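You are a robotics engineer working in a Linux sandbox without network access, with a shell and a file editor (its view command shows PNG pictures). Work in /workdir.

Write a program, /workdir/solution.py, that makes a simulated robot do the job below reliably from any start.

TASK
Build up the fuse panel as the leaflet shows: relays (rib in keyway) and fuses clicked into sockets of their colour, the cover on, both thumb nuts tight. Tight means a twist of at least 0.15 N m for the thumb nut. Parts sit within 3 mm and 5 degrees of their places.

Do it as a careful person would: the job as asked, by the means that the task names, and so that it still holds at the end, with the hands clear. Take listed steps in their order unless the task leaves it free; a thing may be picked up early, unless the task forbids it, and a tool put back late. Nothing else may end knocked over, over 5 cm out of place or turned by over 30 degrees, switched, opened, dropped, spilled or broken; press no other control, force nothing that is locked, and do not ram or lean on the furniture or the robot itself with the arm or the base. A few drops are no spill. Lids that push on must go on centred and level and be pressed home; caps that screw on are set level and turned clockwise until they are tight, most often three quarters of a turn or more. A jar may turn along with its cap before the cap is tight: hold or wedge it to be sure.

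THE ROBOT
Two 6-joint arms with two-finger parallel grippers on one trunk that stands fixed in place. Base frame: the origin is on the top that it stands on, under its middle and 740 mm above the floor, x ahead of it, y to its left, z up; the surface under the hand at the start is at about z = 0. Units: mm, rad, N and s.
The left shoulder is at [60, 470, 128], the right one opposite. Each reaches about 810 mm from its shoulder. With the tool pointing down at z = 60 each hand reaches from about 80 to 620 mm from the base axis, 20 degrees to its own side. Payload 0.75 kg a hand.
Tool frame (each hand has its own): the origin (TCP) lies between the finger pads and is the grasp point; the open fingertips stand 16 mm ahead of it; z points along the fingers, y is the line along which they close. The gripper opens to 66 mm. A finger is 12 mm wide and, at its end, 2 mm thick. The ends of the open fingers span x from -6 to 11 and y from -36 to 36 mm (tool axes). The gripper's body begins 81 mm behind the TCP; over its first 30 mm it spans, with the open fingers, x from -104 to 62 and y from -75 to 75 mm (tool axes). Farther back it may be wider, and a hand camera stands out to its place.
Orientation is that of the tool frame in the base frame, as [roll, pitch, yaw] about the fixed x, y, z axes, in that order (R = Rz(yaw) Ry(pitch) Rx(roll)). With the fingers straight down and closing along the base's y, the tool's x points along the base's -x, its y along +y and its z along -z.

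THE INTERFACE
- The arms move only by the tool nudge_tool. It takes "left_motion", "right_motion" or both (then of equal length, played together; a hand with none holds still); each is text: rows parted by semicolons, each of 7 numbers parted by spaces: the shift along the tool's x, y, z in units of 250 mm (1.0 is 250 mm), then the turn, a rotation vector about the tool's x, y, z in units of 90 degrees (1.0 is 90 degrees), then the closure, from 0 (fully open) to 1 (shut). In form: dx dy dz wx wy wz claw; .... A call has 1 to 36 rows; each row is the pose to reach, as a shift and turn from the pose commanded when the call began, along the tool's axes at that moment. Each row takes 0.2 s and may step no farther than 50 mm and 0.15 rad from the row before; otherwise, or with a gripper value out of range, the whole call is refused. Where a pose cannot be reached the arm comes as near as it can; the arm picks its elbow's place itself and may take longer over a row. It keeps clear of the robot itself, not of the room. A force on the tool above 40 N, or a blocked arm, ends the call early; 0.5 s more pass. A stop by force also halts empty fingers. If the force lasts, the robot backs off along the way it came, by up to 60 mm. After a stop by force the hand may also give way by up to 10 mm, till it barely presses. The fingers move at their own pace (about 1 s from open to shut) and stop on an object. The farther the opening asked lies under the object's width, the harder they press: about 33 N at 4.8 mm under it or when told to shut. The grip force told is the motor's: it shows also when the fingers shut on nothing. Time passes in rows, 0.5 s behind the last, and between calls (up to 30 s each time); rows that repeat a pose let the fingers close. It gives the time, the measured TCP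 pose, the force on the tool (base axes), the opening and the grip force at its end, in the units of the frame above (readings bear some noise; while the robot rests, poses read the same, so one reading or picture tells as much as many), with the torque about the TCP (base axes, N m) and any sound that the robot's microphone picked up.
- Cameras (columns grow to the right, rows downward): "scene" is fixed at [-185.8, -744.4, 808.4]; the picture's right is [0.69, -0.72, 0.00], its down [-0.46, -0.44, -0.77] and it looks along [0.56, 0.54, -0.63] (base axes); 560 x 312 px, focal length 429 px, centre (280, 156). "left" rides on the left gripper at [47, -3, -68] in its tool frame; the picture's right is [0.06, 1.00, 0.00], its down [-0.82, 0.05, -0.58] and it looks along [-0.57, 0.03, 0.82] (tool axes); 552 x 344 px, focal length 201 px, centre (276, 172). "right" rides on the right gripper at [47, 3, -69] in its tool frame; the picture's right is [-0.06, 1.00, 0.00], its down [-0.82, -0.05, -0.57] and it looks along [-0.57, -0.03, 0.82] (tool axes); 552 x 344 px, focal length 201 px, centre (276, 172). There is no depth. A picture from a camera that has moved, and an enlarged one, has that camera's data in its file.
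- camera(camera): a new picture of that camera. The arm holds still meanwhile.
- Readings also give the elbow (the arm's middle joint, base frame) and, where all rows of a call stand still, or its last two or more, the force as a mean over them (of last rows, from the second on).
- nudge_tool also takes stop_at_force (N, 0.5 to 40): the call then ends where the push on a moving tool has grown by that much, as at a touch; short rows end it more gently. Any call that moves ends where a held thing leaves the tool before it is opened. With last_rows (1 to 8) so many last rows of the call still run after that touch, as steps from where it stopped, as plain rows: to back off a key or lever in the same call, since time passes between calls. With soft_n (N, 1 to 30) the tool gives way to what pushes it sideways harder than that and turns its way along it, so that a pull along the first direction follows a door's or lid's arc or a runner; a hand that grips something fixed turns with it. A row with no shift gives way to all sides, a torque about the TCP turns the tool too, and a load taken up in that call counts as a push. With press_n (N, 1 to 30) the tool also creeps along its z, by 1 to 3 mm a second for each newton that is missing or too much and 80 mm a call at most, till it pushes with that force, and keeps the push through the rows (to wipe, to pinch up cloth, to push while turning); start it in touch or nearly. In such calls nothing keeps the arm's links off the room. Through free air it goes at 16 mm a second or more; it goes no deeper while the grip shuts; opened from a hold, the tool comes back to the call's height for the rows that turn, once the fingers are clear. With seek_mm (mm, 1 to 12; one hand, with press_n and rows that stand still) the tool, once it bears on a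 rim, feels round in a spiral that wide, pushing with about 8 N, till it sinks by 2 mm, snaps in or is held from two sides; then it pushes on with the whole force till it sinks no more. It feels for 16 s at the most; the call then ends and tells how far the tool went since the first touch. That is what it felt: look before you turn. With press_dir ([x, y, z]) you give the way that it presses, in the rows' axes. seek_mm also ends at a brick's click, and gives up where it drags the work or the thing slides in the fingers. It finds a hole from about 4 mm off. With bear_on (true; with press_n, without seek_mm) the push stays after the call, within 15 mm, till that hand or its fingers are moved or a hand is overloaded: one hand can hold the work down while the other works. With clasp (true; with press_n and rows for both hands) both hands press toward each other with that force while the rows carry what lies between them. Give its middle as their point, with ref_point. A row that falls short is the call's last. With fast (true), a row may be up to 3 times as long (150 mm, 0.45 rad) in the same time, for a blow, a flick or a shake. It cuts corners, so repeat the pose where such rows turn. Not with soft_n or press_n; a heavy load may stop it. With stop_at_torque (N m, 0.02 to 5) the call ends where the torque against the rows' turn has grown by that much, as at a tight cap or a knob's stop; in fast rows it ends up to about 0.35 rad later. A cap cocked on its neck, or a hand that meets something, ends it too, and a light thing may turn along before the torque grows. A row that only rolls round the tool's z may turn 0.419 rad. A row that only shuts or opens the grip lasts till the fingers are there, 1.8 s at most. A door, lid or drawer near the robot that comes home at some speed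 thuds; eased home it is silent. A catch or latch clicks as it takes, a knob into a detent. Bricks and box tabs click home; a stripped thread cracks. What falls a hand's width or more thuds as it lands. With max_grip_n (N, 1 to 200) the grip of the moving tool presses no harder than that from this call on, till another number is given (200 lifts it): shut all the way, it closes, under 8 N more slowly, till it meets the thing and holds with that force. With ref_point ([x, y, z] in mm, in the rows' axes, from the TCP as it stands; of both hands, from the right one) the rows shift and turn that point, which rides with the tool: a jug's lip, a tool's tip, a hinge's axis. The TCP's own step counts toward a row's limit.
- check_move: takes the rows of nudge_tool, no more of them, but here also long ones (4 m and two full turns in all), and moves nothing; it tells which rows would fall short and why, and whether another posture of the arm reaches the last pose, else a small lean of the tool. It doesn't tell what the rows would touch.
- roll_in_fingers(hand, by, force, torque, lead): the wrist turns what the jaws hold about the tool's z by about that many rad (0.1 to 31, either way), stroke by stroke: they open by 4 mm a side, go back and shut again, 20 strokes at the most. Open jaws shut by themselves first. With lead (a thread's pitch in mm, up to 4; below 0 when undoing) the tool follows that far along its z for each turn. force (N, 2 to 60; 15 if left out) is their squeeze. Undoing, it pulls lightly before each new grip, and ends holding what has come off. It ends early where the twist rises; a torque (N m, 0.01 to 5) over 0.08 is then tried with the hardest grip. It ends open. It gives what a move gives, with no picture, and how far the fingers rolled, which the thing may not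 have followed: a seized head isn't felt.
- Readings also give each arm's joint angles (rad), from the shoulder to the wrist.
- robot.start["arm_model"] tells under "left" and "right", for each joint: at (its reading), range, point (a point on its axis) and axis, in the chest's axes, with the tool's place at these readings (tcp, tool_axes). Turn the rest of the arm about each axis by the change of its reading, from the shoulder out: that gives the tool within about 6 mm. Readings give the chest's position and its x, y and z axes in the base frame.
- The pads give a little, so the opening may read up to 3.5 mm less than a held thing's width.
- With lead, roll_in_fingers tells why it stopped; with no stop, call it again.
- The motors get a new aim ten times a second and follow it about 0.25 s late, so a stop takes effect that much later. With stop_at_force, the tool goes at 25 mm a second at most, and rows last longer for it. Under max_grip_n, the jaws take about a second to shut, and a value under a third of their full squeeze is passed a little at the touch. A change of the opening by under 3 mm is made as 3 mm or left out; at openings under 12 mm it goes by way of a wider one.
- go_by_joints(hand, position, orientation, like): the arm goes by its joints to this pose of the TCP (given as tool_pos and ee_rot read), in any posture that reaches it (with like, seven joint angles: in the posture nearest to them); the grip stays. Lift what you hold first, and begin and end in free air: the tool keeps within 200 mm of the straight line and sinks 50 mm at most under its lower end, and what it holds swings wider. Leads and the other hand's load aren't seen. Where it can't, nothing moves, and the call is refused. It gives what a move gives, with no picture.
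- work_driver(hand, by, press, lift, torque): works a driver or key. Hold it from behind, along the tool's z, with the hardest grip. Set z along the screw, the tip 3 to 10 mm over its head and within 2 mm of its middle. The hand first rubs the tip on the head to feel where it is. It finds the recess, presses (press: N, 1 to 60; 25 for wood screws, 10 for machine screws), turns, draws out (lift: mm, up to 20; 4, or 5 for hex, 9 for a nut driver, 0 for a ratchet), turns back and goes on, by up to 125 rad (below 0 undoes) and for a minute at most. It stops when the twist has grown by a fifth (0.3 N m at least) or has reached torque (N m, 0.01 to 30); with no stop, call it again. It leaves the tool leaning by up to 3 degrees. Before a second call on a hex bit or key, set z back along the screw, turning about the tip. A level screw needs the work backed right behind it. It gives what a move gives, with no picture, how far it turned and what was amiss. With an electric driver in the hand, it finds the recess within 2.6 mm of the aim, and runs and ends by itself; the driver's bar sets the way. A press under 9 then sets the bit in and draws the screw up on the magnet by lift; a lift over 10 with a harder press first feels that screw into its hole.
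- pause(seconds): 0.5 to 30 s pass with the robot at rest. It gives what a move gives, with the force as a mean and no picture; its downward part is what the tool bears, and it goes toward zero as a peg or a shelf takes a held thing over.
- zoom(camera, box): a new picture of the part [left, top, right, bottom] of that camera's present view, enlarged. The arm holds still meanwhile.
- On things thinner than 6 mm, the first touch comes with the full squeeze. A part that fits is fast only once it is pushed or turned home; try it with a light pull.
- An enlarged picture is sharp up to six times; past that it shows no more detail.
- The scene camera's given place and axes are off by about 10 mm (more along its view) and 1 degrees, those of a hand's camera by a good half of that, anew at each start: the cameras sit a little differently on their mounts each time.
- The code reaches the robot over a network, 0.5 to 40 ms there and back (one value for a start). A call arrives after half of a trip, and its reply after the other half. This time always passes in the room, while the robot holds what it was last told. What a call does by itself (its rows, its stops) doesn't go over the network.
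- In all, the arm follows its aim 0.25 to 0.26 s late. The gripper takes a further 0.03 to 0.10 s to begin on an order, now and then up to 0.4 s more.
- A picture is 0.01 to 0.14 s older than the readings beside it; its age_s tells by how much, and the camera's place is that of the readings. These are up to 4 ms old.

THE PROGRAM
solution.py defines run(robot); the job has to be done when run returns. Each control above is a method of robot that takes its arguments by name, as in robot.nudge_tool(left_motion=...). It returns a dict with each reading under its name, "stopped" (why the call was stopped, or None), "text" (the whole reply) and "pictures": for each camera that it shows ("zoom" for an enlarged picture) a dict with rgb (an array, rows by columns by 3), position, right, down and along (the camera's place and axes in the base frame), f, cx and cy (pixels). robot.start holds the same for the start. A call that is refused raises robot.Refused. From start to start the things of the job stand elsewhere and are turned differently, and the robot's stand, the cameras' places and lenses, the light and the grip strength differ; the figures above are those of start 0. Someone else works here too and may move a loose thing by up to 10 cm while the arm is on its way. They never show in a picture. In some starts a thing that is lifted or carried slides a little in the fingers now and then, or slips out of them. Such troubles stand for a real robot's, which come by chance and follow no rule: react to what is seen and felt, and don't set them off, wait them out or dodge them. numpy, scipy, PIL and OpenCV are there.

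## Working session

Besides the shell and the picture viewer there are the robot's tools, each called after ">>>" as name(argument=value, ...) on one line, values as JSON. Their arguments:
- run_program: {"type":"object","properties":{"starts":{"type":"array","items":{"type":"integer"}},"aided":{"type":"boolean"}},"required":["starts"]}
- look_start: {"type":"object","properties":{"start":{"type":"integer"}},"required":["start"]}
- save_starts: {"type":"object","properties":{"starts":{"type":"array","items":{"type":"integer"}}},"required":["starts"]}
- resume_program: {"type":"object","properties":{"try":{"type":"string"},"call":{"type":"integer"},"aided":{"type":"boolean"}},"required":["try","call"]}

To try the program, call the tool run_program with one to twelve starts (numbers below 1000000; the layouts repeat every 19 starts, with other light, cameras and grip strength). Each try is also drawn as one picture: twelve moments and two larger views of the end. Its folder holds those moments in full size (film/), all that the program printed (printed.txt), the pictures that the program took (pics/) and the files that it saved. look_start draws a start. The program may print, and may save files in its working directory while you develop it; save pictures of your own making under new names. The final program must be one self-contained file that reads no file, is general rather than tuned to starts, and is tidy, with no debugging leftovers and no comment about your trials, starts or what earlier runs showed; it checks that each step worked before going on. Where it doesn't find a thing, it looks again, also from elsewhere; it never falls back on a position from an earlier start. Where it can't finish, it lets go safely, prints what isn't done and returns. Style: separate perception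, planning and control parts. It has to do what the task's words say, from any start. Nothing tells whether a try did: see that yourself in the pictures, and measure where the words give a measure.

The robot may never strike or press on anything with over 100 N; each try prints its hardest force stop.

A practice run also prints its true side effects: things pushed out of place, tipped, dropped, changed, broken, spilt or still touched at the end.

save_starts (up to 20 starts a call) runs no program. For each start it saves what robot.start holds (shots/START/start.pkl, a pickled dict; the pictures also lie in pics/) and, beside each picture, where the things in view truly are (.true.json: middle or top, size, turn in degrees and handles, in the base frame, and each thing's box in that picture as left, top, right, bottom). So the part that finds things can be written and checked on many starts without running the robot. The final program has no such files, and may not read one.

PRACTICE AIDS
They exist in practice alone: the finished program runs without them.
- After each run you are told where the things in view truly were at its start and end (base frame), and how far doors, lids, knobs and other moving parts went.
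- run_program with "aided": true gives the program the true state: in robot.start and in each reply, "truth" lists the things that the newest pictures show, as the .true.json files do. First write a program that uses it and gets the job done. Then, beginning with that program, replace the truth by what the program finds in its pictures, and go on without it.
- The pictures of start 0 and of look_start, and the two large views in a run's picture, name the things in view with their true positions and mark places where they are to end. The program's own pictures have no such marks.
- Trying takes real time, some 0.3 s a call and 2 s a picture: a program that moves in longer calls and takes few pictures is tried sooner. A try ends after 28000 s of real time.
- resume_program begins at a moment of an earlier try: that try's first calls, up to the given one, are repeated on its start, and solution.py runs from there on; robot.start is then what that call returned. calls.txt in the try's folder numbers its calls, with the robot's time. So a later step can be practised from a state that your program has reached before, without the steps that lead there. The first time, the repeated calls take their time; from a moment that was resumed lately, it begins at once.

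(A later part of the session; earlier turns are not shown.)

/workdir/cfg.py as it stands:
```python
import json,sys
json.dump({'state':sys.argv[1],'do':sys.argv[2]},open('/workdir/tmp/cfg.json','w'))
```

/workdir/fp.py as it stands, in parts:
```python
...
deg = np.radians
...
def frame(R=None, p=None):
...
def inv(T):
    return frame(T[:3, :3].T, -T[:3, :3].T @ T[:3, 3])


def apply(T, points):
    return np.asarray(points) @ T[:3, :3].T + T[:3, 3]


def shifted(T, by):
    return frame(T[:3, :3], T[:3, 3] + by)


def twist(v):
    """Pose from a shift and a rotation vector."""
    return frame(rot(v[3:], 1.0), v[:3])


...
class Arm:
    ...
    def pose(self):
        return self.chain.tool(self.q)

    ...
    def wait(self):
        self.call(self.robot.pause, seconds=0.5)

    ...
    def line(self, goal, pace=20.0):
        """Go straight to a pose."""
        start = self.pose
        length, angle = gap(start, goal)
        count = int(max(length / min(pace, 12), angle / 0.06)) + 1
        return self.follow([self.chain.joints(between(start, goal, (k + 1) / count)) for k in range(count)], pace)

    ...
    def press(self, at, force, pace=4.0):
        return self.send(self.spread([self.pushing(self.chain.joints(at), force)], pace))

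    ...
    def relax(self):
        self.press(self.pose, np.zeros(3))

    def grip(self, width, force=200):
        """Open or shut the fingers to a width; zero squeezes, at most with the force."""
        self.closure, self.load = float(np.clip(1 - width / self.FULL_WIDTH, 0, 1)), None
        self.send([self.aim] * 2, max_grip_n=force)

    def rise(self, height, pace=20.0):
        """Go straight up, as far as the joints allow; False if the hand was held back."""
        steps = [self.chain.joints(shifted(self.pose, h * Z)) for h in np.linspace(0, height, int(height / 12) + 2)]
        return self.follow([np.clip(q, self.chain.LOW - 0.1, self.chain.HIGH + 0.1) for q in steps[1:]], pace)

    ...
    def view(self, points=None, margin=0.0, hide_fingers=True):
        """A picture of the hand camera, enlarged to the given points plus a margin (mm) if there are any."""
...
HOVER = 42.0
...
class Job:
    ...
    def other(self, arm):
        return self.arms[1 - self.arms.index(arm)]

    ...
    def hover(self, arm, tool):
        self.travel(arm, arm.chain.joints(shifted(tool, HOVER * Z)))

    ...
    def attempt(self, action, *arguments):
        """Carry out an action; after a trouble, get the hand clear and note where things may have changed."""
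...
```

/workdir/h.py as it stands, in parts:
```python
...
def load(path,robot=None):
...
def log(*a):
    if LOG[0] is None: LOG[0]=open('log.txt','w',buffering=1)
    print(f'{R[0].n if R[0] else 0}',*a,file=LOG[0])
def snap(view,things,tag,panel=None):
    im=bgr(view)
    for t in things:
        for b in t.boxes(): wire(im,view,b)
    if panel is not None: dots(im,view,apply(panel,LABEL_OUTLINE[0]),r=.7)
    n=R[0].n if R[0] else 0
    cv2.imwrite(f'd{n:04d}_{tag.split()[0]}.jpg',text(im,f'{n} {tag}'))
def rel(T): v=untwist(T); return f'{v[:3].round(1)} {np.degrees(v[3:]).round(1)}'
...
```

```bash
cd /workdir; cat h.py hooks.py; ls runs | tail -20; tail -40 runs/037_start72/log.txt
```

```text
"""Dev harness: logging, overlays, checkpoints."""
import fp
from dev import *
ALL=[FUSE,RELAY,NUT,COVER,LEAFLET,*RACKS]
class P(pickle.Pickler):
    def persistent_id(s,o):
        if isinstance(o,Kind): return ALL.index(o)
        if isinstance(o,Spy): return 'robot'
def load(path,robot=None):
    class U(pickle.Unpickler):
        def persistent_load(s,i): return robot if i=='robot' else ALL[i]
    job,n=U(open(path,'rb')).load()
    fresh=Scene()
    for k,v in vars(fresh).items():
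        if not hasattr(job.scene,k): setattr(job.scene,k,v)
    sc=job.scene
    if not hasattr(job,'doubts'): job.doubts=[]
    if not hasattr(job,'actions'): job.actions=0
    for p,q in zip(sc.places,fresh.places):
        for k,v in vars(q).items():
            if k not in('filled','fast','presses') or not hasattr(p,k): setattr(p,k,v)
    if hasattr(sc,'sockets'):
        for o,p in zip(sc.sockets,sc.places): p.filled=o.filled; p.fast=getattr(o,'clicked',False)
        sc.places[17].filled=getattr(sc,'covered',False); del sc.sockets
        for t in sc.of_kind(NUT): t.pose=frame(None,[*t.place[:2],10])
    return job,n
def save(job,path,n): P(open(path,'wb')).dump((job,n))
class Spy:
    def __init__(s,r): s.r=r; s.Refused=r.Refused; s.start=r.start; s.n=0; s.t=0; s.wall=0; s.truth=[]; s.pics=0; s.last={}
    def __getattr__(s,n):
        f=getattr(s.r,n)
        def g(**k):
            if time.time()-T0>LIMIT[0]: raise SystemExit('WALL LIMIT')
            t=time.time(); o=f(**k); s.wall+=time.time()-t; s.n+=1; s.t=o.get('time_s',s.t); s.last=o
            if n in('zoom','camera'): s.truth=o.get('truth') or []; s.pics+=1
            if o.get('heard'): log('   heard',o['heard'],n)
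            if o.get('stopped'): log('   STOP',n,str(o['stopped'])[:150])
            elif 'as far as' in o.get('text',''): log('   SHORT',n)
            return o
        return g
LIMIT=[4800]; SENDS=[]; R=[None]; T0=time.time(); N=[0]; LOG=[None]
def log(*a):
    if LOG[0] is None: LOG[0]=open('log.txt','w',buffering=1)
    print(f'{R[0].n if R[0] else 0}',*a,file=LOG[0])
def snap(view,things,tag,panel=None):
    im=bgr(view)
    for t in things:
        for b in t.boxes(): wire(im,view,b)
    if panel is not None: dots(im,view,apply(panel,LABEL_OUTLINE[0]),r=.7)
    n=R[0].n if R[0] else 0
    cv2.imwrite(f'd{n:04d}_{tag.split()[0]}.jpg',text(im,f'{n} {tag}'))
def rel(T): v=untwist(T); return f'{v[:3].round(1)} {np.degrees(v[3:]).round(1)}'
def wrap(owner,name):
    def deco(g):
        f=getattr(owner,name); setattr(owner,name,lambda *a,**k: g(f,*a,**k)); return g
    return deco
def keep(name,obj):
    with open(name+'.pkl','wb') as f: P(f).dump(obj)
def small(v):
    v=copy.copy(v); v.rgb=v.rgb.astype(np.float16); v.clear=v.clear.astype(np.uint8); v.arm=None; return v
def unkeep(path):
    class U(pickle.Unpickler):
        def persistent_load(s,i): return None if i=='robot' else ALL[i]
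    def fix(o):
        if isinstance(o,View): o.rgb=o.rgb.astype(np.float32); o.clear=o.clear.astype(np.float32)
        elif isinstance(o,(list,tuple)): [fix(x) for x in o]
        return o
    return fix(U(open(path,'rb')).load())
def install():
    import hooks; hooks.install()
def run(robot):
    robot=R[0]=Spy(robot); cfg=json.load(open('/workdir/tmp/cfg.json')); install()
    s=int(os.getcwd().split('start')[-1]); state=cfg.get('state','').replace('%',str(s))
    try:
        if robot.start.get('time_s',0)>1:
            job,robot.n=load('/workdir/'+state,robot)
            t=max(a.reading['time_s'] for a in job.arms)
            if abs(t-robot.start['time_s'])>8: print('STATE MISMATCH',t,robot.start['time_s'])
        else:
            job=Job(robot); job.attempt(job.get_bearings)
        exec(cfg['do'],dict(globals(),job=job,robot=robot))
    except SystemExit as e: print('EXIT',e)
    finally:
        try: save(job,f'state{robot.n:04d}.pkl',robot.n); keep('sends',SENDS)
        except Exception as e: print(e)
        print(f'calls {robot.n} sim {robot.t:.0f} wall {time.time()-T0:.0f} in calls {robot.wall:.0f} pics {robot.pics}')
from h import *
def install():
    @wrap(Job,'attempt')
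    def _(f,job,step,*a):
        save(job,f'state{R[0].n:04d}.pkl',R[0].n); log(f'== {step.__name__} sim {R[0].t:.0f} wall {time.time()-T0:.0f}')
        return f(job,step,*a)
    @wrap(Trouble,'__init__')
    def _(f,s,*a): log('  TROUBLE',*a); return f(s,*a)
    @wrap(Scene,'update')
    def _(f,sc,views,close=False):
        t=time.time(); keep(f'upd{R[0].n:04d}',([small(v) for v in views],sc,close)) if len(views)<3 else 0
        f(sc,views,close)
        if len(views)<3:
            for v in views: snap(v,sc.things+sc.fixtures,'update')
        seen=[t for t in sc.things if max(v.shows(t.place) for v in views)>.5]
        log(f'  update {time.time()-t:.1f}s',[f'{t.colour[:2]}{t.kind.name[0]} {t.score:.2f} {t.place.round().astype(int)}' for t in seen],'missing',[f'{c} {k.name}' for c,k in sc.missing(sc.things)])
    @wrap(fp,'find_again')
    def _(f,view,thing,*a):
        r=f(view,thing,*a); snap(view,[r or thing],f'hover {r.score:.2f}' if r else 'hover NONE'); log(f'  hover {r.score:.2f} dz {r.place[2]-thing.place[2]:.1f} '+rel(inv(thing.pose)@r.pose) if r else '  hover NONE'); keep(f'hov{R[0].n:04d}',(small(view),thing)); return r
    @wrap(HandFit,'__init__')
    def _(f,fit,views,thing):
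        f(fit,views,thing); g,s,grip=fit.pose,fit.share,thing.pose; snap(views[-1],[Thing(thing.kind,'',views[-1].tool@g)],f'hand {s:.2f}'); log(f'  hand {s:.2f}',rel(inv(grip)@g))
        keep(f'hand{R[0].n:04d}',([small(v) for v in views],thing,grip))
    @wrap(fp,'fit_labels')
    def _(f,views,guess,reaches,*a):
        r=f(views,guess,reaches,*a)
        if len(reaches)==4: snap(views[0],[],f'sight {r.matched}',r.pose); log(f'  labels {r.matched} {r.share:.2f}',rel(inv(guess)@r.pose))
        return r
    @wrap(Job,'take')
    def _(f,job,m):
        T=m.thing.pose@m.hold.tool
        log(f' take {m.thing} {m.thing.place.round()} {m.arm.side} cost {m.cost:.1f} open {m.opening:.0f} tilt {np.degrees(np.arccos(-T[2,2])):.0f} ->',m.place or (m.goal[:3,3].round() if m.goal is not None else None))
        if m.support is not None: log('  support',m.support[:3,3].round(),m.support[:3,2].round(2))
        f(job,m); log('  width',m.arm.width)
    @wrap(Arm,'grip')
    def _(f,arm,w,*a):
        f(arm,w,*a)
        if w==0: log('   shut',arm.width)
    @wrap(Arm,'settle')
    def _(f,arm,goal,*a):
        n=R[0].n; r=f(arm,goal,*a); log(f'   settle x{R[0].n-n} {(arm.pose[:3,3]-goal[:3,3]).round(1)} F {arm.force}'); return r
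    @wrap(Arm,'press')
    def _(f,arm,at,force,*a):
        r=f(arm,at,force,*a); log(f'   press {norm(force):.0f} z {at[2,3]:.1f} moved {(arm.pose[:3,3]-at[:3,3]).round(1)} F {arm.force} w {arm.width}'); return r
    for name in('push_in','lower_onto_studs','start_thread'):
        @wrap(Fitting,name)
        def _(f,s,name=name):
            r=f(s); log(' ',name,r,rel(inv(s.seat)@s.arm.pose@s.grip),'z0',s.at(0)[2,3].round(1)); return r
    for name in('insert','put_cover_on','screw_on'):
        @wrap(Job,name)
        def _(f,job,m):
            f(job,m); log('  FITTED',m.place,m.place.fast)
    @wrap(Arm,'click')
    def _(f,arm,top):
        r=f(arm,top); log('  click',arm.clicked,arm.side,'lean',np.degrees(np.arccos(-arm.pose[2,2])).round(),'off',(arm.pose-top)[:3,3].round(1)); return r
    @wrap(Arm,'rise')
    def _(f,arm,h,*a):
        p=arm.pose; r=f(arm,h,*a)
        if a: log('   rise',arm.side,h,r,(arm.pose-p)[:3,3].round(1),'F',arm.force,arm.width)
        return r
    @wrap(Arm,'roll')
    def _(f,arm,*a,**k):
        r=f(arm,*a,**k); log('   roll',round(a[0],1),arm.pose[:3,3].round(1),'q5',arm.q[5].round(3),'lag',(arm.aim-arm.read_joints())[5].round(3),arm.reading[arm.side+'_ft_torque'],'F',arm.force,arm.width); return r
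    @wrap(Arm,'withstands')
    def _(f,arm,t):
        n=R[0].n; q=arm.q[5]; r=f(arm,t); log('  withstands',r,R[0].n-n,'turned',(arm.q[5]-q).round(3),'lag',(arm.aim-arm.read_joints())[5].round(3),arm.reading[arm.side+'_ft_torque'],arm.width); return r
    @wrap(Job,'slide')
    def _(f,job,t,arm,tool,shift):
        log(' slide',t,t.place.round(),arm.side,shift.round(),'tilt',np.degrees(np.arccos(-tool[2,2])).round()); f(job,t,arm,tool,shift)
    @wrap(Job,'put_away')
    def _(f,job,arm): log(' put away',arm.load); f(job,arm)
    @wrap(Arm,'send')
    def _(f,arm,aims,**k):
        r=f(arm,aims,**k); SENDS.append((R[0].n,arm.side,arm.aim.copy(),arm.read_joints(),arm.force,np.array(arm.reading[arm.side+'_ft_torque']),arm.offsets.copy())); return r
    @wrap(Arm,'seek')
    def _(f,arm,*a):
        p=arm.pose; f(arm,*a); log('   seek moved',(arm.pose-p)[:3,3].round(1))
035_start47
035_start53
035_start57
035_start59
035_start62
035_start64
035_start67
035_start68
036_start70
036_start71
036_start73
036_start74
036_start75
036_start79
036_start82
036_start88
037_start72
037_start91
037_start93
037_start95
488    STOP nudge_tool stopped in row 3 (left hand): it sank and bears again, or is held from two sides; the commanded pose is now the measured one
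489    seek moved [ 0.4  1.8 -3.6]
491    roll 1.0 [271.9  77.9  94.6] q5 -1.653 lag 0.006 [0.15, 0.15, -0.01] F [ 2.4 -6.3  5.5] 22.9
493    roll 4.1 [271.   78.   92.9] q5 2.442 lag 0.011 [-0.02, 0.06, 0.04] F [-0.2 -0.4  4.3] 22.6
494    press 14 z 92.9 moved [ 0.5 -0.   0.4] F [ -0.5   0.9 -13.2] w 22.6
495    press 0 z 93.3 moved [-0.6  0.  -0.4] F [-0.8  1.  -1.1] w 22.6
495   start_thread True [ 0.6  0.  -6.5] [ 0.8 -2.8 68.3] z0 99.4
498    roll -5.0 [271.4  77.4  93.4] q5 -2.543 lag -0.005 [-0.04, -0.05, 0.03] F [-0.3 -0.1  0.3] 37.4
501    settle x3 [-0.3 -0.5  0.3] F [-0.4  2.1 -0.7]
502    shut 23.2
504    roll 5.1 [271.5  77.3  92.1] q5 2.543 lag 0.008 [-0.22, -0.06, 0.02] F [ 0.1  0.  -0.2] 22.9
507    roll -5.1 [271.4  77.5  92.3] q5 -2.545 lag -0.005 [0.06, 0.08, 0.02] F [ 0.5 -0.3  0.2] 38.0
512    settle x5 [-0.2 -0.2  0.8] F [ 2.2 -4.2 -0.5]
513    shut 22.6
515    roll 5.1 [271.6  77.2  92.6] q5 2.536 lag 0.011 [-0.07, 0.13, 0.05] F [-1.5  0.5  0.9] 22.6
518    roll -5.1 [271.6  77.1  93.1] q5 -2.535 lag -0.012 [-0.06, -0.07, -0.01] F [-0.9  3.  -1. ] 37.4
519    settle x1 [ 0.2 -0.3 -0.1] F [-0.2  1.7 -0.8]
520    shut 23.2
522    roll 5.1 [270.9  77.4  90.9] q5 2.534 lag 0.008 [-0.15, 0.0, 0.02] F [-0.8  1.6  2.7] 23.2
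525    roll -5.1 [271.1  77.3  91. ] q5 -2.546 lag -0.002 [-0.01, 0.01, 0.01] F [ 0.6 -1.5  0.7] 38.0
530    settle x5 [ 0.5  0.6 -0.6] F [ 0.9 -1.6 -2.2]
531    shut 23.2
533    roll 5.1 [270.8  77.6  91.1] q5 2.544 lag 0.005 [-0.1, 0.01, 0.01] F [-1.2  2.5  4. ] 23.2
536    roll -5.1 [270.9  77.3  92.5] q5 -2.538 lag -0.008 [-0.07, -0.05, -0.01] F [-1.2  3.3  0.1] 38.3
536    settle x0 [-0.1 -0.3 -0. ] F [-1.2  3.3  0.1]
537    shut 22.6
539    roll 5.1 [271.4  77.3  91.9] q5 2.547 lag 0.007 [-0.21, -0.07, 0.02] F [-0.5  0.5  0.6] 22.6
542    roll -5.1 [271.2  77.9  91.8] q5 -2.547 lag -0.003 [-0.01, -0.05, 0.03] F [ 0.9 -1.   0. ] 37.7
542    settle x0 [ 0.1  0.3 -0.7] F [ 0.9 -1.   0. ]
543    shut 22.9
545    roll 5.1 [271.1  77.7  91. ] q5 2.544 lag 0.006 [-0.01, 0.03, -0.02] F [-0.2  0.9  4.9] 22.9
548    roll -5.1 [270.9  76.6  91. ] q5 -2.546 lag -0.003 [0.07, 0.05, 0.04] F [-1.  -0.8  0.1] 38.0
552    settle x4 [-0.2 -0.2  0. ] F [ 2.  -4.6 -1.3]
553    shut 23.2
555    STOP nudge_tool stopped in row 11 (left hand): the torque grew by the amount asked; the commanded pose is now the measured one
555    roll 5.1 [271.5  78.2  92.2] q5 0.141 lag 0.0 [-0.05, 0.01, -0.16] F [-1.3  2.2  0.4] 22.9
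557    shut 22.3
572   withstands True 17 turned 0.188 lag 0.037 [0.05, 0.0, 0.29] 22.3
574   FITTED left thumb nut True
574 == park sim 827 wall 615
```

```bash
cd /workdir; grep -n -A45 "support" runs/037_start72/log.txt | cut -c1-220 | head -120; ls runs/037_start72
```

```text
7:178   support [213. 156.  38.] [ 0.23  0.39 -0.89]
8-182   hover 0.68 dz -0.0 [ 0.9  0.2 -0. ] [ 0.   0.  -0.8]
9-184    settle x1 [ 0.3 -0.1 -0.8] F [-2.3  2.6  0.3]
10-186    settle x1 [-0.   0.   0.2] F [ 1.2 -0.4  0.7]
11-187    shut 27.8
12-188    shut 0.0
13-192    press 20 z 33.1 moved [-0.3 -1.7  0. ] F [ 3.7 15.5 19.4] w 0.0
14-193    rise left 20 True [-0.8  0.5  2.4] F [  1.1  -2.9 -20.6] 27.8
15-194 == park sim 283 wall 207
16-197   width 28.1
17-199    STOP nudge_tool stopped in row 22 (left hand): the held thing left the tool; the commanded pose is now the measured one
18-199   TROUBLE the green fuse slipped from the fingers [287.71 153.38 105.42]
19-200 == advance sim 299 wall 220
20-205   update 1.5s ['orf 0.84 [221 125   4]', 'yef 0.77 [299 109   5]'] missing []
21-205 == advance sim 304 wall 224
22-209   update 1.5s ['grf 0.92 [118 182   5]', 'orf 0.84 [221 125   4]', 'blf 0.68 [ 38 238   5]'] missing []
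23-209 == advance sim 309 wall 228
24-209  take green fuse [118. 182.   5.] left cost 0.8 open 43 tilt 20 -> [430.  20.   4.]
25-213   hover 0.93 dz 0.1 [-0.1 -0.1  0.4] [-0.2 -0.   0.1]
26-215    settle x1 [ 0.1 -0.5  0.1] F [ 0.  -0.9 -1.3]
27-217    settle x1 [ 0.7  0.1 -0.5] F [ 1.1 -3.5 -1.1]
28-218    shut 27.8
29-219   width 27.8
30-225    settle x3 [ 0.5 -0.3  0. ] F [-1.1  0.6 -1.9]
31-228 == advance sim 339 wall 251
32-228  take green fuse [430.  20.   4.] left cost 0.8 open 43 tilt 49 -> green fuse in row 2, place 6 from the right
33-232   hover 0.73 dz -1.9 [1.9 2.  1.3] [-0.5 -0.1 -0.1]
34-233    settle x0 [-0.1  0.   0.5] F [ 0.3 -0.8  1.2]
35-235    settle x1 [-0.3  0.5 -0.1] F [-4.5  3.8  4.3]
36-236    shut 27.8
37-237   width 27.8
38-245   hand 0.84 [-0.5 -0.2 -1.2] [0.  0.6 0. ]
39-246   labels 118 0.84 [-0.5 -0.2  0.2] [-0. -0. -0.]
40-255    settle x8 [ 0.4 -0.6  0.8] F [-0.9  1.2  1. ]
41-257    press 9 z 68.5 moved [ 0.   0.1 -1.4] F [ 1.2 -0.8  5.6] w 27.8
42-258    press 16 z 67.1 moved [ 0.1 -0.2 -3.4] F [ 1.  -3.2 10.9] w 27.8
43-259    press 0 z 63.7 moved [0.2 0.1 0.5] F [ 0.9  0.2 -0.2] w 27.8
44-259   push_in True [ 0.2 -0.2  5.6] [-0.5  0.4  0.1] z0 58.5
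45-261   FITTED green fuse in row 2, place 6 from the right False
46-261 == advance sim 377 wall 275
47-262    shut 0.0
48-266    settle x1 [-0.  -0.4 -0.6] F [ 1.4 -3.6  0.5]
49-268    press 12 z 76.7 moved [ 0.6 -0.7 -0.4] F [-0.5 -0.7 11.4] w 0.0
50-269    press 21 z 76.3 moved [-0.4 -0.2 -1.4] F [ 2.  -3.3 20.2] w 0.0
51-270    press 28 z 74.8 moved [-0.1 -0.7 -0.6] F [ 1.5 -3.  26.9] w 0.0
52-271    heard snap nudge_tool
calls.txt
d0178_update.jpg
d0182_hover.jpg
d0205_update.jpg
d0209_update.jpg
d0213_hover.jpg
d0232_hover.jpg
d0245_hand.jpg
d0246_sight.jpg
d0280_update.jpg
d0284_hover.jpg
d0301_hand.jpg
d0302_sight.jpg
d0322_update.jpg
d0326_hover.jpg
d0347_hand.jpg
d0348_sight.jpg
d0442_update.jpg
d0446_hover.jpg
d0465_hover.jpg
d0481_hand.jpg
d0482_sight.jpg
film
film.png
hand0245.pkl
hand0301.pkl
hand0347.pkl
hand0481.pkl
hov0182.pkl
hov0213.pkl
hov0232.pkl
hov0284.pkl
hov0326.pkl
hov0446.pkl
hov0465.pkl
log.txt
pics
printed.txt
sends.pkl
solution.py
state0000.pkl
state0172.pkl
state0178.pkl
state0194.pkl
state0200.pkl
state0205.pkl
state0209.pkl
state0228.pkl
state0261.pkl
state0273.pkl
state0280.pkl
state0318.pkl
state0322.pkl
state0438.pkl
state0442.pkl
state0459.pkl
state0574.pkl
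state0576.pkl
upd0178.pkl
upd0205.pkl
upd0209.pkl
upd0280.pkl
upd0322.pkl
upd0442.pkl
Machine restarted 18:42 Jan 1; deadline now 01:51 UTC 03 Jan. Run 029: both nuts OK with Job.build
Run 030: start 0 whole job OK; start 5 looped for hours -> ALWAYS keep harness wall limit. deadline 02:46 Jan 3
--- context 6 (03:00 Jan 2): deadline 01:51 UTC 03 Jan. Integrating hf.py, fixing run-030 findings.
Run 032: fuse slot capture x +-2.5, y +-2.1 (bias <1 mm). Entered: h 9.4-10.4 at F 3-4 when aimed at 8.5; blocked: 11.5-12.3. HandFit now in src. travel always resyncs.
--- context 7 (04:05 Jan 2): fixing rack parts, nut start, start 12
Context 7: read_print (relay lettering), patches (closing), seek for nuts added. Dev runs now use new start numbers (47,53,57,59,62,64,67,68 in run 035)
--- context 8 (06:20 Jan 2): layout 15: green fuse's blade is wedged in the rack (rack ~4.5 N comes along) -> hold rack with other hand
```

```bash
cd /workdir; python3 pv.py 2 037:72:178:update 037:72:182:hover; cat pv.py | head -20; cat runs/037_start72/printed.txt
```

```text
"""pv.py COLS RUN:START:CALL:tag ... -> tmp/g.png with the last overlay of that tag at or before the call"""
import sys,glob,cv2,re,numpy as np
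cols=int(sys.argv[1]); ims=[]; W=1500//cols
for a in sys.argv[2:]:
    r,s,n,tags=a.split(':')
    for tag in tags.split(','):
        fs=[f for f in sorted(glob.glob(f'runs/{int(r):03d}_start{s}/d*_{tag}*.jpg')) if int(re.search(r'/d(\d+)',f)[1])<=int(n)]
        im=cv2.imread(fs[-1]); im=cv2.resize(im,(W,int(W*344/552)),interpolation=cv2.INTER_AREA)
        cv2.putText(im,f's{s} '+fs[-1].split('/d')[-1][:-4],(4,im.shape[0]-6),0,.45,(255,255,0),1); ims.append(im)
while len(ims)%cols: ims.append(ims[0]*0)
cv2.imwrite('tmp/g.png',np.vstack([np.hstack(ims[i:i+cols]) for i in range(0,len(ims),cols)]))
Trouble: the green fuse slipped from the fingers.
The fuse panel is built up.
calls 576 sim 832 wall 618 in calls 523 pics 81
```

View /workdir/tmp/g.png

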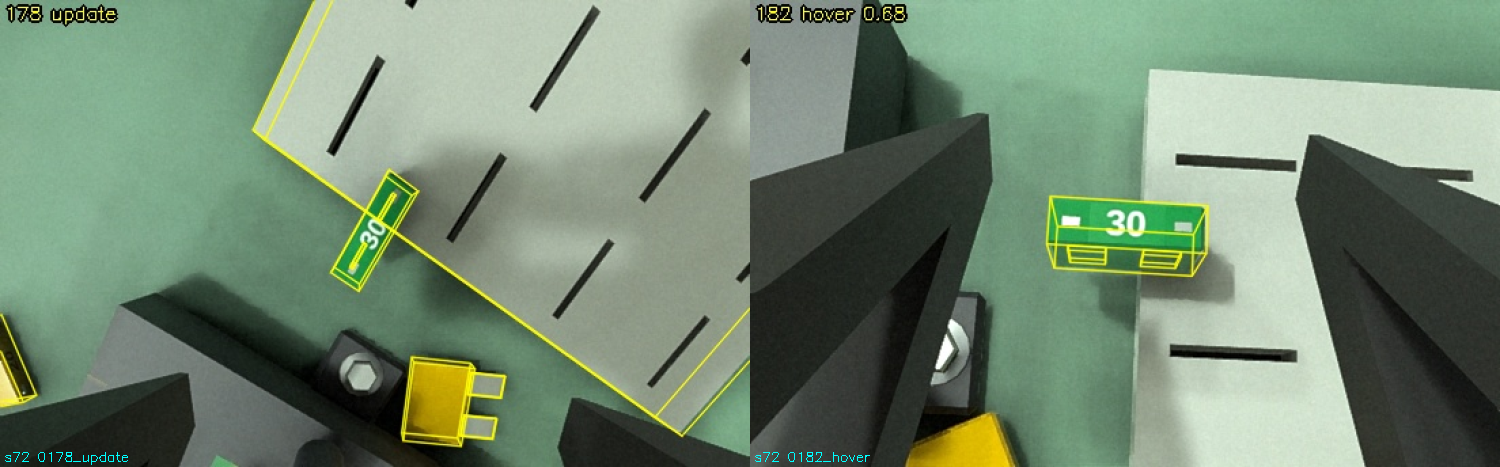

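```bash
cd /workdir; cat > exp6.py <<'EOF'
from h import *
def install(mode):
    def draw_out(self, arm, support):
        helper = self.busy = self.other(arm)
        try:
            helper.grip(0)
            self.hover(helper, support)
            helper.line(shifted(support, -4 * Z), 8)
            helper.press(helper.pose, -30 * Z)
            start=arm.pose; part=start@arm.load.pose
            risen=lambda: arm.pose[2,3]-start[2,3]
            def show(tag):
                v=arm.view(part[:3,3],40); snap(v,[],tag)
            if mode=='pull':
                for f in (10,16,22,26,26,30,30,34,34):
                    if risen()>14: break
                    arm.press(shifted(start,risen()*Z),f*Z); arm.wait(); log('risen',risen().round(1),arm.force,helper.pose[:3,3].round(1), arm.reading['right_tool_pos'],arm.reading['right_wrist_force'])
                show('pull')
            for k in range(16):
                if risen()>14: break
                T=part@twist([0,0,0,(-1)**k*deg(7),0,0])@inv(part)@start
                arm.press(shifted(T,risen()*Z),16*Z); log('rock',risen().round(1),arm.force,rel(inv(part)@arm.pose@arm.load.pose), arm.reading['right_tool_pos'],arm.reading['right_wrist_force'])
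                if k<2: show('rock')
            show('end')
            if risen()<14:
                arm.relax(); arm.grip(40); arm.rise(HOVER)
            helper.rise(HOVER)
        finally:
            self.attempt(self.park, helper)
            self.busy = arm
        raise SystemExit('done')
    Job.draw_out=draw_out
EOF
python3 cfg.py runs/037_start72/state0178.pkl 'import exp6; exp6.install("pull"); job.build()'; cat solution.py
```

```text
import sys; sys.path.insert(0,'/workdir')
from h import run
```

>>> resume_program(try="037_start72", call=178)

```text
start 72: the program ran to its end; ended at 362 s after 60 calls; force stops 0; side effects: fuse carrier was pushed out of place; aux fuse is still touched; picture: runs/038_start72/film.png
truly, at the start (base frame, mm): panel cover middle [456.0, -461.0, 29.0], turned 26.0 degrees; blue relay middle [87.0, -35.0, 14.0], turned -137.0 degrees; white relay middle [414.0, 221.0, 14.0], turned 130.0 degrees; purple relay middle [248.0, 447.0, 14.0], turned -152.0 degrees; white relay middle [530.0, 200.0, 14.0], turned -15.0 degrees; blue relay middle [92.0, 331.0, 14.0], turned 162.0 degrees; green blade fuse middle [120.0, 186.0, 5.0], turned 33.0 degrees; yellow blade fuse middle [309.0, 109.0, 5.0], turned -65.0 degrees; red blade fuse middle [421.0, -114.0, 5.0], turned 146.0 degrees; yellow blade fuse middle [452.0, 92.0, 5.0], turned -105.0 degrees; orange blade fuse middle [442.0, 162.0, 5.0], turned 15.0 degrees; blue blade fuse middle [47.0, 244.0, 5.0], turned -23.0 degrees; orange blade fuse middle [76.0, 39.0, 5.0], turned -16.0 degrees; blue blade fuse middle [181.0, -96.0, 5.0], turned 173.0 degrees; yellow blade fuse middle [156.0, 26.0, 5.0], turned 133.0 degrees; green blade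 fuse middle [253.0, 141.0, 25.0], turned 90.0 degrees
truly, at the end (base frame, mm): panel cover middle [456.0, -461.0, 29.0], turned 26.0 degrees; blue relay middle [87.0, -35.0, 14.0], turned -137.0 degrees; white relay middle [414.0, 221.0, 14.0], turned 130.0 degrees; purple relay middle [248.0, 447.0, 14.0], turned -152.0 degrees; white relay middle [530.0, 200.0, 14.0], turned -15.0 degrees; blue relay middle [92.0, 331.0, 14.0], turned 162.0 degrees; green blade fuse middle [120.0, 186.0, 5.0], turned 33.0 degrees; yellow blade fuse middle [309.0, 109.0, 5.0], turned -65.0 degrees; red blade fuse middle [421.0, -114.0, 5.0], turned 146.0 degrees; yellow blade fuse middle [452.0, 92.0, 5.0], turned -105.0 degrees; orange blade fuse middle [442.0, 162.0, 5.0], turned 15.0 degrees; blue blade fuse middle [47.0, 244.0, 5.0], turned -23.0 degrees; orange blade fuse middle [76.0, 39.0, 5.0], turned -16.0 degrees; blue blade fuse middle [181.0, -96.0, 5.0], turned 173.0 degrees; yellow blade fuse middle [156.0, 26.0, 5.0], turned 133.0 degrees; green blade fuse middle [246.0, 145.0, 56.0], turned 90.0 degrees
Trouble: the green fuse slipped from the fingers.
EXIT done
calls 236 sim 362 wall 231 in calls 86 pics 5
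```

```bash
cd /workdir; cut -c1-230 runs/038_start72/log.txt; ls runs/038_start72
```

```text
178 == advance sim 0 wall 105
178  take green fuse [248. 144.  32.] left cost 5.3 open 43 tilt 47 -> green fuse in row 2, place 6 from the right
178   support [213. 156.  38.] [ 0.23  0.39 -0.89]
182   hover 0.68 dz -0.0 [ 1.   0.6 -0. ] [ 0.   0.  -0.9]
183    settle x0 [0.8 0.  0.4] F [-0.1  0.8  0.8]
184    settle x0 [ 0.3  0.  -0.4] F [-1.2  1.3  0.5]
185    shut 27.8
186    shut 0.0
190    press 30 z 33.9 moved [ 0.  -2.6 -0.7] F [ 4.  18.3 28.9] w 0.0
191    press 10 z 42.2 moved [-0.1 -0.1 -0.2] F [  3.6  -5.6 -10.7] w 27.8
192 risen 0.2 [  3.   -4.7 -10.1] [213.3 152.6  33.2] [231.5, 136.7, 30.3] [2.5, 15.1, 30.4]
193    press 16 z 42.4 moved [-1.4  0.5  2.5] F [  0.6  -3.6 -20.2] w 28.1
194 risen 3.6 [  1.4  -4.8 -18. ] [213.3 152.6  33.2] [230.6, 136.2, 30.5] [2.5, 13.0, 30.1]
195    press 22 z 45.8 moved [-3.2  1.4  3.5] F [  4.3  -6.8 -23.1] w 28.1
196 risen 8.2 [  1.6  -5.4 -21.7] [213.3 152.6  33.2] [229.2, 135.9, 31.4] [1.7, 11.2, 31.8]
197    STOP nudge_tool stopped in row 3 (left hand): the held thing left the tool; the commanded pose is now the measured one
197   TROUBLE the green fuse slipped from the fingers [257.38 145.94  71.83]
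197 == park sim 284 wall 161
197   TROUBLE the robot refused a move (it found no way there; nothing moved)
199 == advance sim 291 wall 165
204   update 1.9s ['yef 0.91 [299 109   5]', 'grf 0.83 [246 147  32]'] missing []
204 == advance sim 296 wall 170
204  take green fuse [246. 147.  32.] left cost 5.0 open 43 tilt 36 -> green fuse in row 2, place 6 from the right
204   support [214. 158.  41.] [ 0.39  0.3  -0.87]
208   hover 0.70 dz 0.0 [-0.4  0.  -0. ] [ 0.   0.1 -0.6]
211    settle x2 [ 1.4 -0.3 -0.3] F [ 2.2 -2.4 -0.5]
214    settle x2 [ 0.2 -0.4 -0.5] F [ 0.9 -1.1 -0.3]
215    shut 28.7
216    shut 0.0
220    press 30 z 36.5 moved [ 0.1 -2.5  0.2] F [ 2.3 11.4 28.5] w 0.0
221    press 10 z 45.8 moved [-0.8  0.1  0.4] F [ 2.9 -3.3 -8.2] w 28.4
222 risen 0.5 [ 2.5 -3.8 -6.5] [215.  154.9  36.6] [234.4, 137.7, 31.7] [2.7, 10.5, 31.4]
223    press 16 z 46.3 moved [-1.3 -0.2  0.8] F [  3.1  -5.9 -18.5] w 28.4
224 risen 1.7 [  3.6  -5.8 -18. ] [215.  154.9  36.6] [234.1, 137.6, 32.0] [1.5, 10.2, 30.9]
225    press 22 z 47.5 moved [-3.8 -0.2  3.8] F [  2.5  -6.2 -22.1] w 28.4
226 risen 6.0 [  2.   -5.8 -21. ] [215.  154.9  36.6] [232.5, 137.5, 32.8] [0.6, 9.9, 33.0]
227    press 26 z 51.8 moved [-5.5 -0.1  2.2] F [  2.9  -6.6 -25.1] w 28.1
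228 risen 9.1 [  2.2  -5.5 -23.5] [215.  154.9  36.6] [231.5, 137.5, 33.2] [0.3, 8.5, 33.4]
229    press 26 z 54.9 moved [-6.  -0.   0.8] F [  1.1  -6.  -26.6] w 28.1
230 risen 10.4 [  1.4  -6.4 -25.4] [215.  154.9  36.6] [231.0, 137.7, 33.6] [1.4, 7.6, 33.1]
231    press 30 z 56.2 moved [-7.8  0.2  3.6] F [  2.3  -6.4 -26.1] w 28.1
232 risen 14.6 [  0.6  -5.6 -24. ] [215.  154.9  36.6] [230.1, 137.7, 34.2] [1.4, 6.6, 34.3]
235 == park sim 356 wall 227
235   TROUBLE the robot refused a move (it found no way there; nothing moved)
calls.txt
d0182_hover.jpg
d0204_update.jpg
d0208_hover.jpg
d0233_pull.jpg
d0234_end.jpg
film
film.png
hov0182.pkl
hov0208.pkl
log.txt
pics
printed.txt
sends.pkl
solution.py
state0178.pkl
state0197.pkl
state0199.pkl
state0204.pkl
state0235.pkl
state0236.pkl
upd0204.pkl
```

```bash
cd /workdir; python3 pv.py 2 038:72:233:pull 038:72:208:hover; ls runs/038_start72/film
```

```text
00_0s.png
01_19s.png
02_38s.png
03_63s.png
04_83s.png
05_99s.png
06_118s.png
07_141s.png
08_172s.png
09_253s.png
10_318s.png
11_362s.png
```

View /workdir/tmp/g.png

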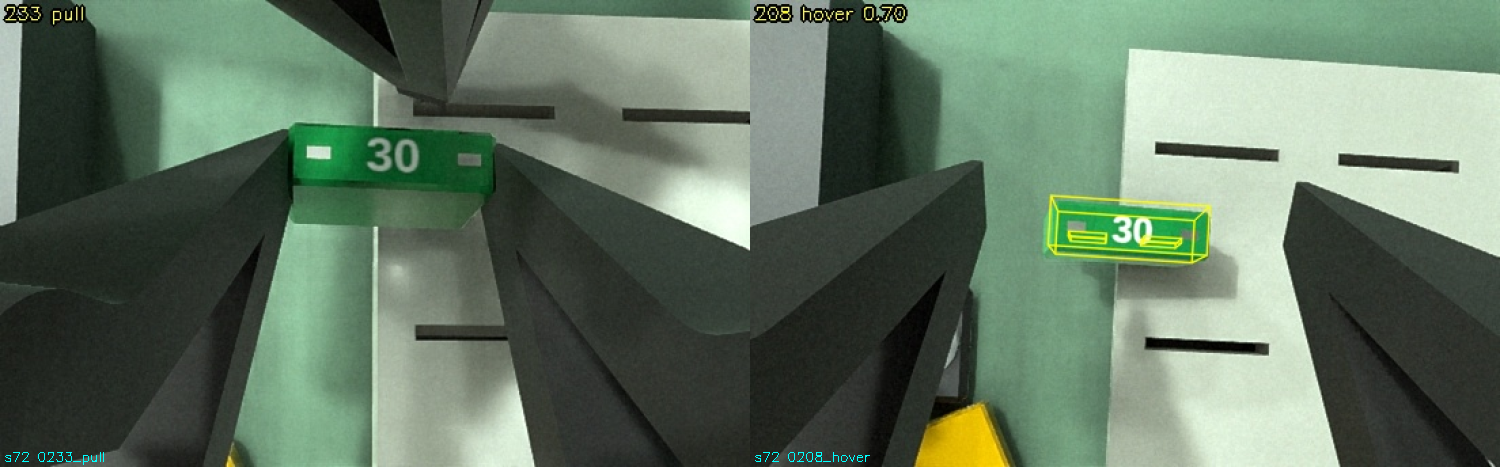

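View /workdir/runs/038_start72/film.png

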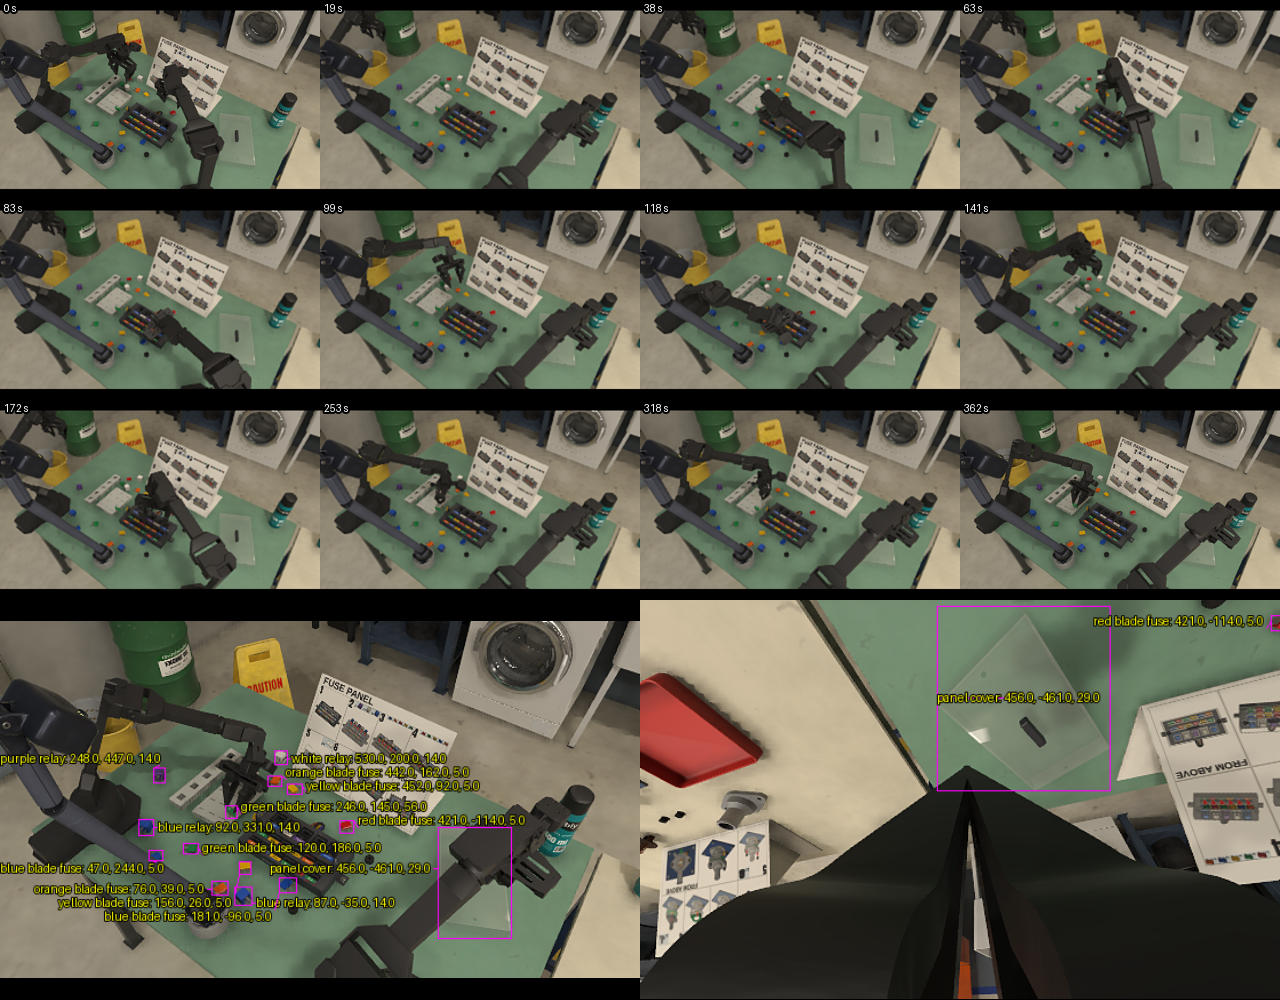

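```bash
cd /workdir; cat > exp6.py <<'EOF'
from h import *
def install(amp,pull,n):
    def draw_out(self, arm, support):
        helper = self.busy = self.other(arm)
        helper.grip(0)
        self.hover(helper, support)
        helper.line(shifted(support, -4 * Z), 8)
        helper.press(helper.pose, -30 * Z)
        start=arm.pose; part=start@arm.load.pose; grip=arm.load.pose
        now=lambda: arm.pose@grip
        def show(tag):
            v=arm.view(part[:3,3],40); snap(v,[],tag)
        blade=np.array([0,0,-16.])
        for k in range(n):
            moved=apply(now(),blade)-apply(part,blade)
            if moved[2]>15: break
            P=shifted(part,moved*[0,0,1])@frame(p=blade)
            T=P@twist([0,0,0,(-1)**k*deg(amp),0,0])@frame(p=-blade)@inv(grip)
            arm.press(T,pull*Z,8.0); log('rock',moved.round(1),rel(inv(part)@now()),arm.reading['left_ft_torque'], arm.reading['right_tool_pos'],arm.reading['right_wrist_force'])
            if k in(0,1,8,9): show('rock')
        show('end')
        raise SystemExit('done')
    Job.draw_out=draw_out
EOF
python3 cfg.py runs/037_start72/state0178.pkl 'import exp6; exp6.install(14,11,24); job.build()'
```

```text
(no output)
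```

>>> resume_program(try="037_start72", call=178)

```text
start 72: the program ran to its end; ended at 665 s after 191 calls; force stops 0; side effects: fuse carrier is still touched; aux fuse is still touched; picture: runs/039_start72/film.png
truly, at the start (base frame, mm): panel cover middle [456.0, -461.0, 29.0], turned 26.0 degrees; blue relay middle [87.0, -35.0, 14.0], turned -137.0 degrees; white relay middle [414.0, 221.0, 14.0], turned 130.0 degrees; purple relay middle [248.0, 447.0, 14.0], turned -152.0 degrees; white relay middle [530.0, 200.0, 14.0], turned -15.0 degrees; blue relay middle [92.0, 331.0, 14.0], turned 162.0 degrees; green blade fuse middle [120.0, 186.0, 5.0], turned 33.0 degrees; yellow blade fuse middle [309.0, 109.0, 5.0], turned -65.0 degrees; red blade fuse middle [421.0, -114.0, 5.0], turned 146.0 degrees; yellow blade fuse middle [452.0, 92.0, 5.0], turned -105.0 degrees; orange blade fuse middle [442.0, 162.0, 5.0], turned 15.0 degrees; blue blade fuse middle [47.0, 244.0, 5.0], turned -23.0 degrees; orange blade fuse middle [76.0, 39.0, 5.0], turned -16.0 degrees; blue blade fuse middle [181.0, -96.0, 5.0], turned 173.0 degrees; yellow blade fuse middle [156.0, 26.0, 5.0], turned 133.0 degrees; green blade fuse middle [253.0, 141.0, 25.0], turned 90.0 degrees
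truly, at the end (base frame, mm): panel cover middle [456.0, -461.0, 29.0], turned 26.0 degrees; blue relay middle [87.0, -35.0, 14.0], turned -137.0 degrees; white relay middle [414.0, 221.0, 14.0], turned 130.0 degrees; purple relay middle [248.0, 447.0, 14.0], turned -152.0 degrees; white relay middle [530.0, 200.0, 14.0], turned -15.0 degrees; blue relay middle [92.0, 331.0, 14.0], turned 162.0 degrees; green blade fuse middle [120.0, 186.0, 5.0], turned 33.0 degrees; yellow blade fuse middle [309.0, 109.0, 5.0], turned -65.0 degrees; red blade fuse middle [421.0, -114.0, 5.0], turned 146.0 degrees; yellow blade fuse middle [452.0, 92.0, 5.0], turned -105.0 degrees; orange blade fuse middle [442.0, 162.0, 5.0], turned 15.0 degrees; blue blade fuse middle [47.0, 244.0, 5.0], turned -23.0 degrees; orange blade fuse middle [76.0, 39.0, 5.0], turned -16.0 degrees; blue blade fuse middle [181.0, -96.0, 5.0], turned 173.0 degrees; yellow blade fuse middle [156.0, 26.0, 5.0], turned 133.0 degrees; green blade fuse middle [251.0, 134.0, 60.0], turned 90.0 degrees
Trouble: the green fuse slipped from the fingers.
Trouble: the green fuse slipped from the fingers.
Trouble: the green fuse slipped from the fingers.
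Trouble: the green fuse slipped from the fingers.
Trouble: the green fuse slipped from the fingers.
Trouble: the green fuse slipped from the fingers.
EXIT done
calls 369 sim 665 wall 515 in calls 278 pics 21
```

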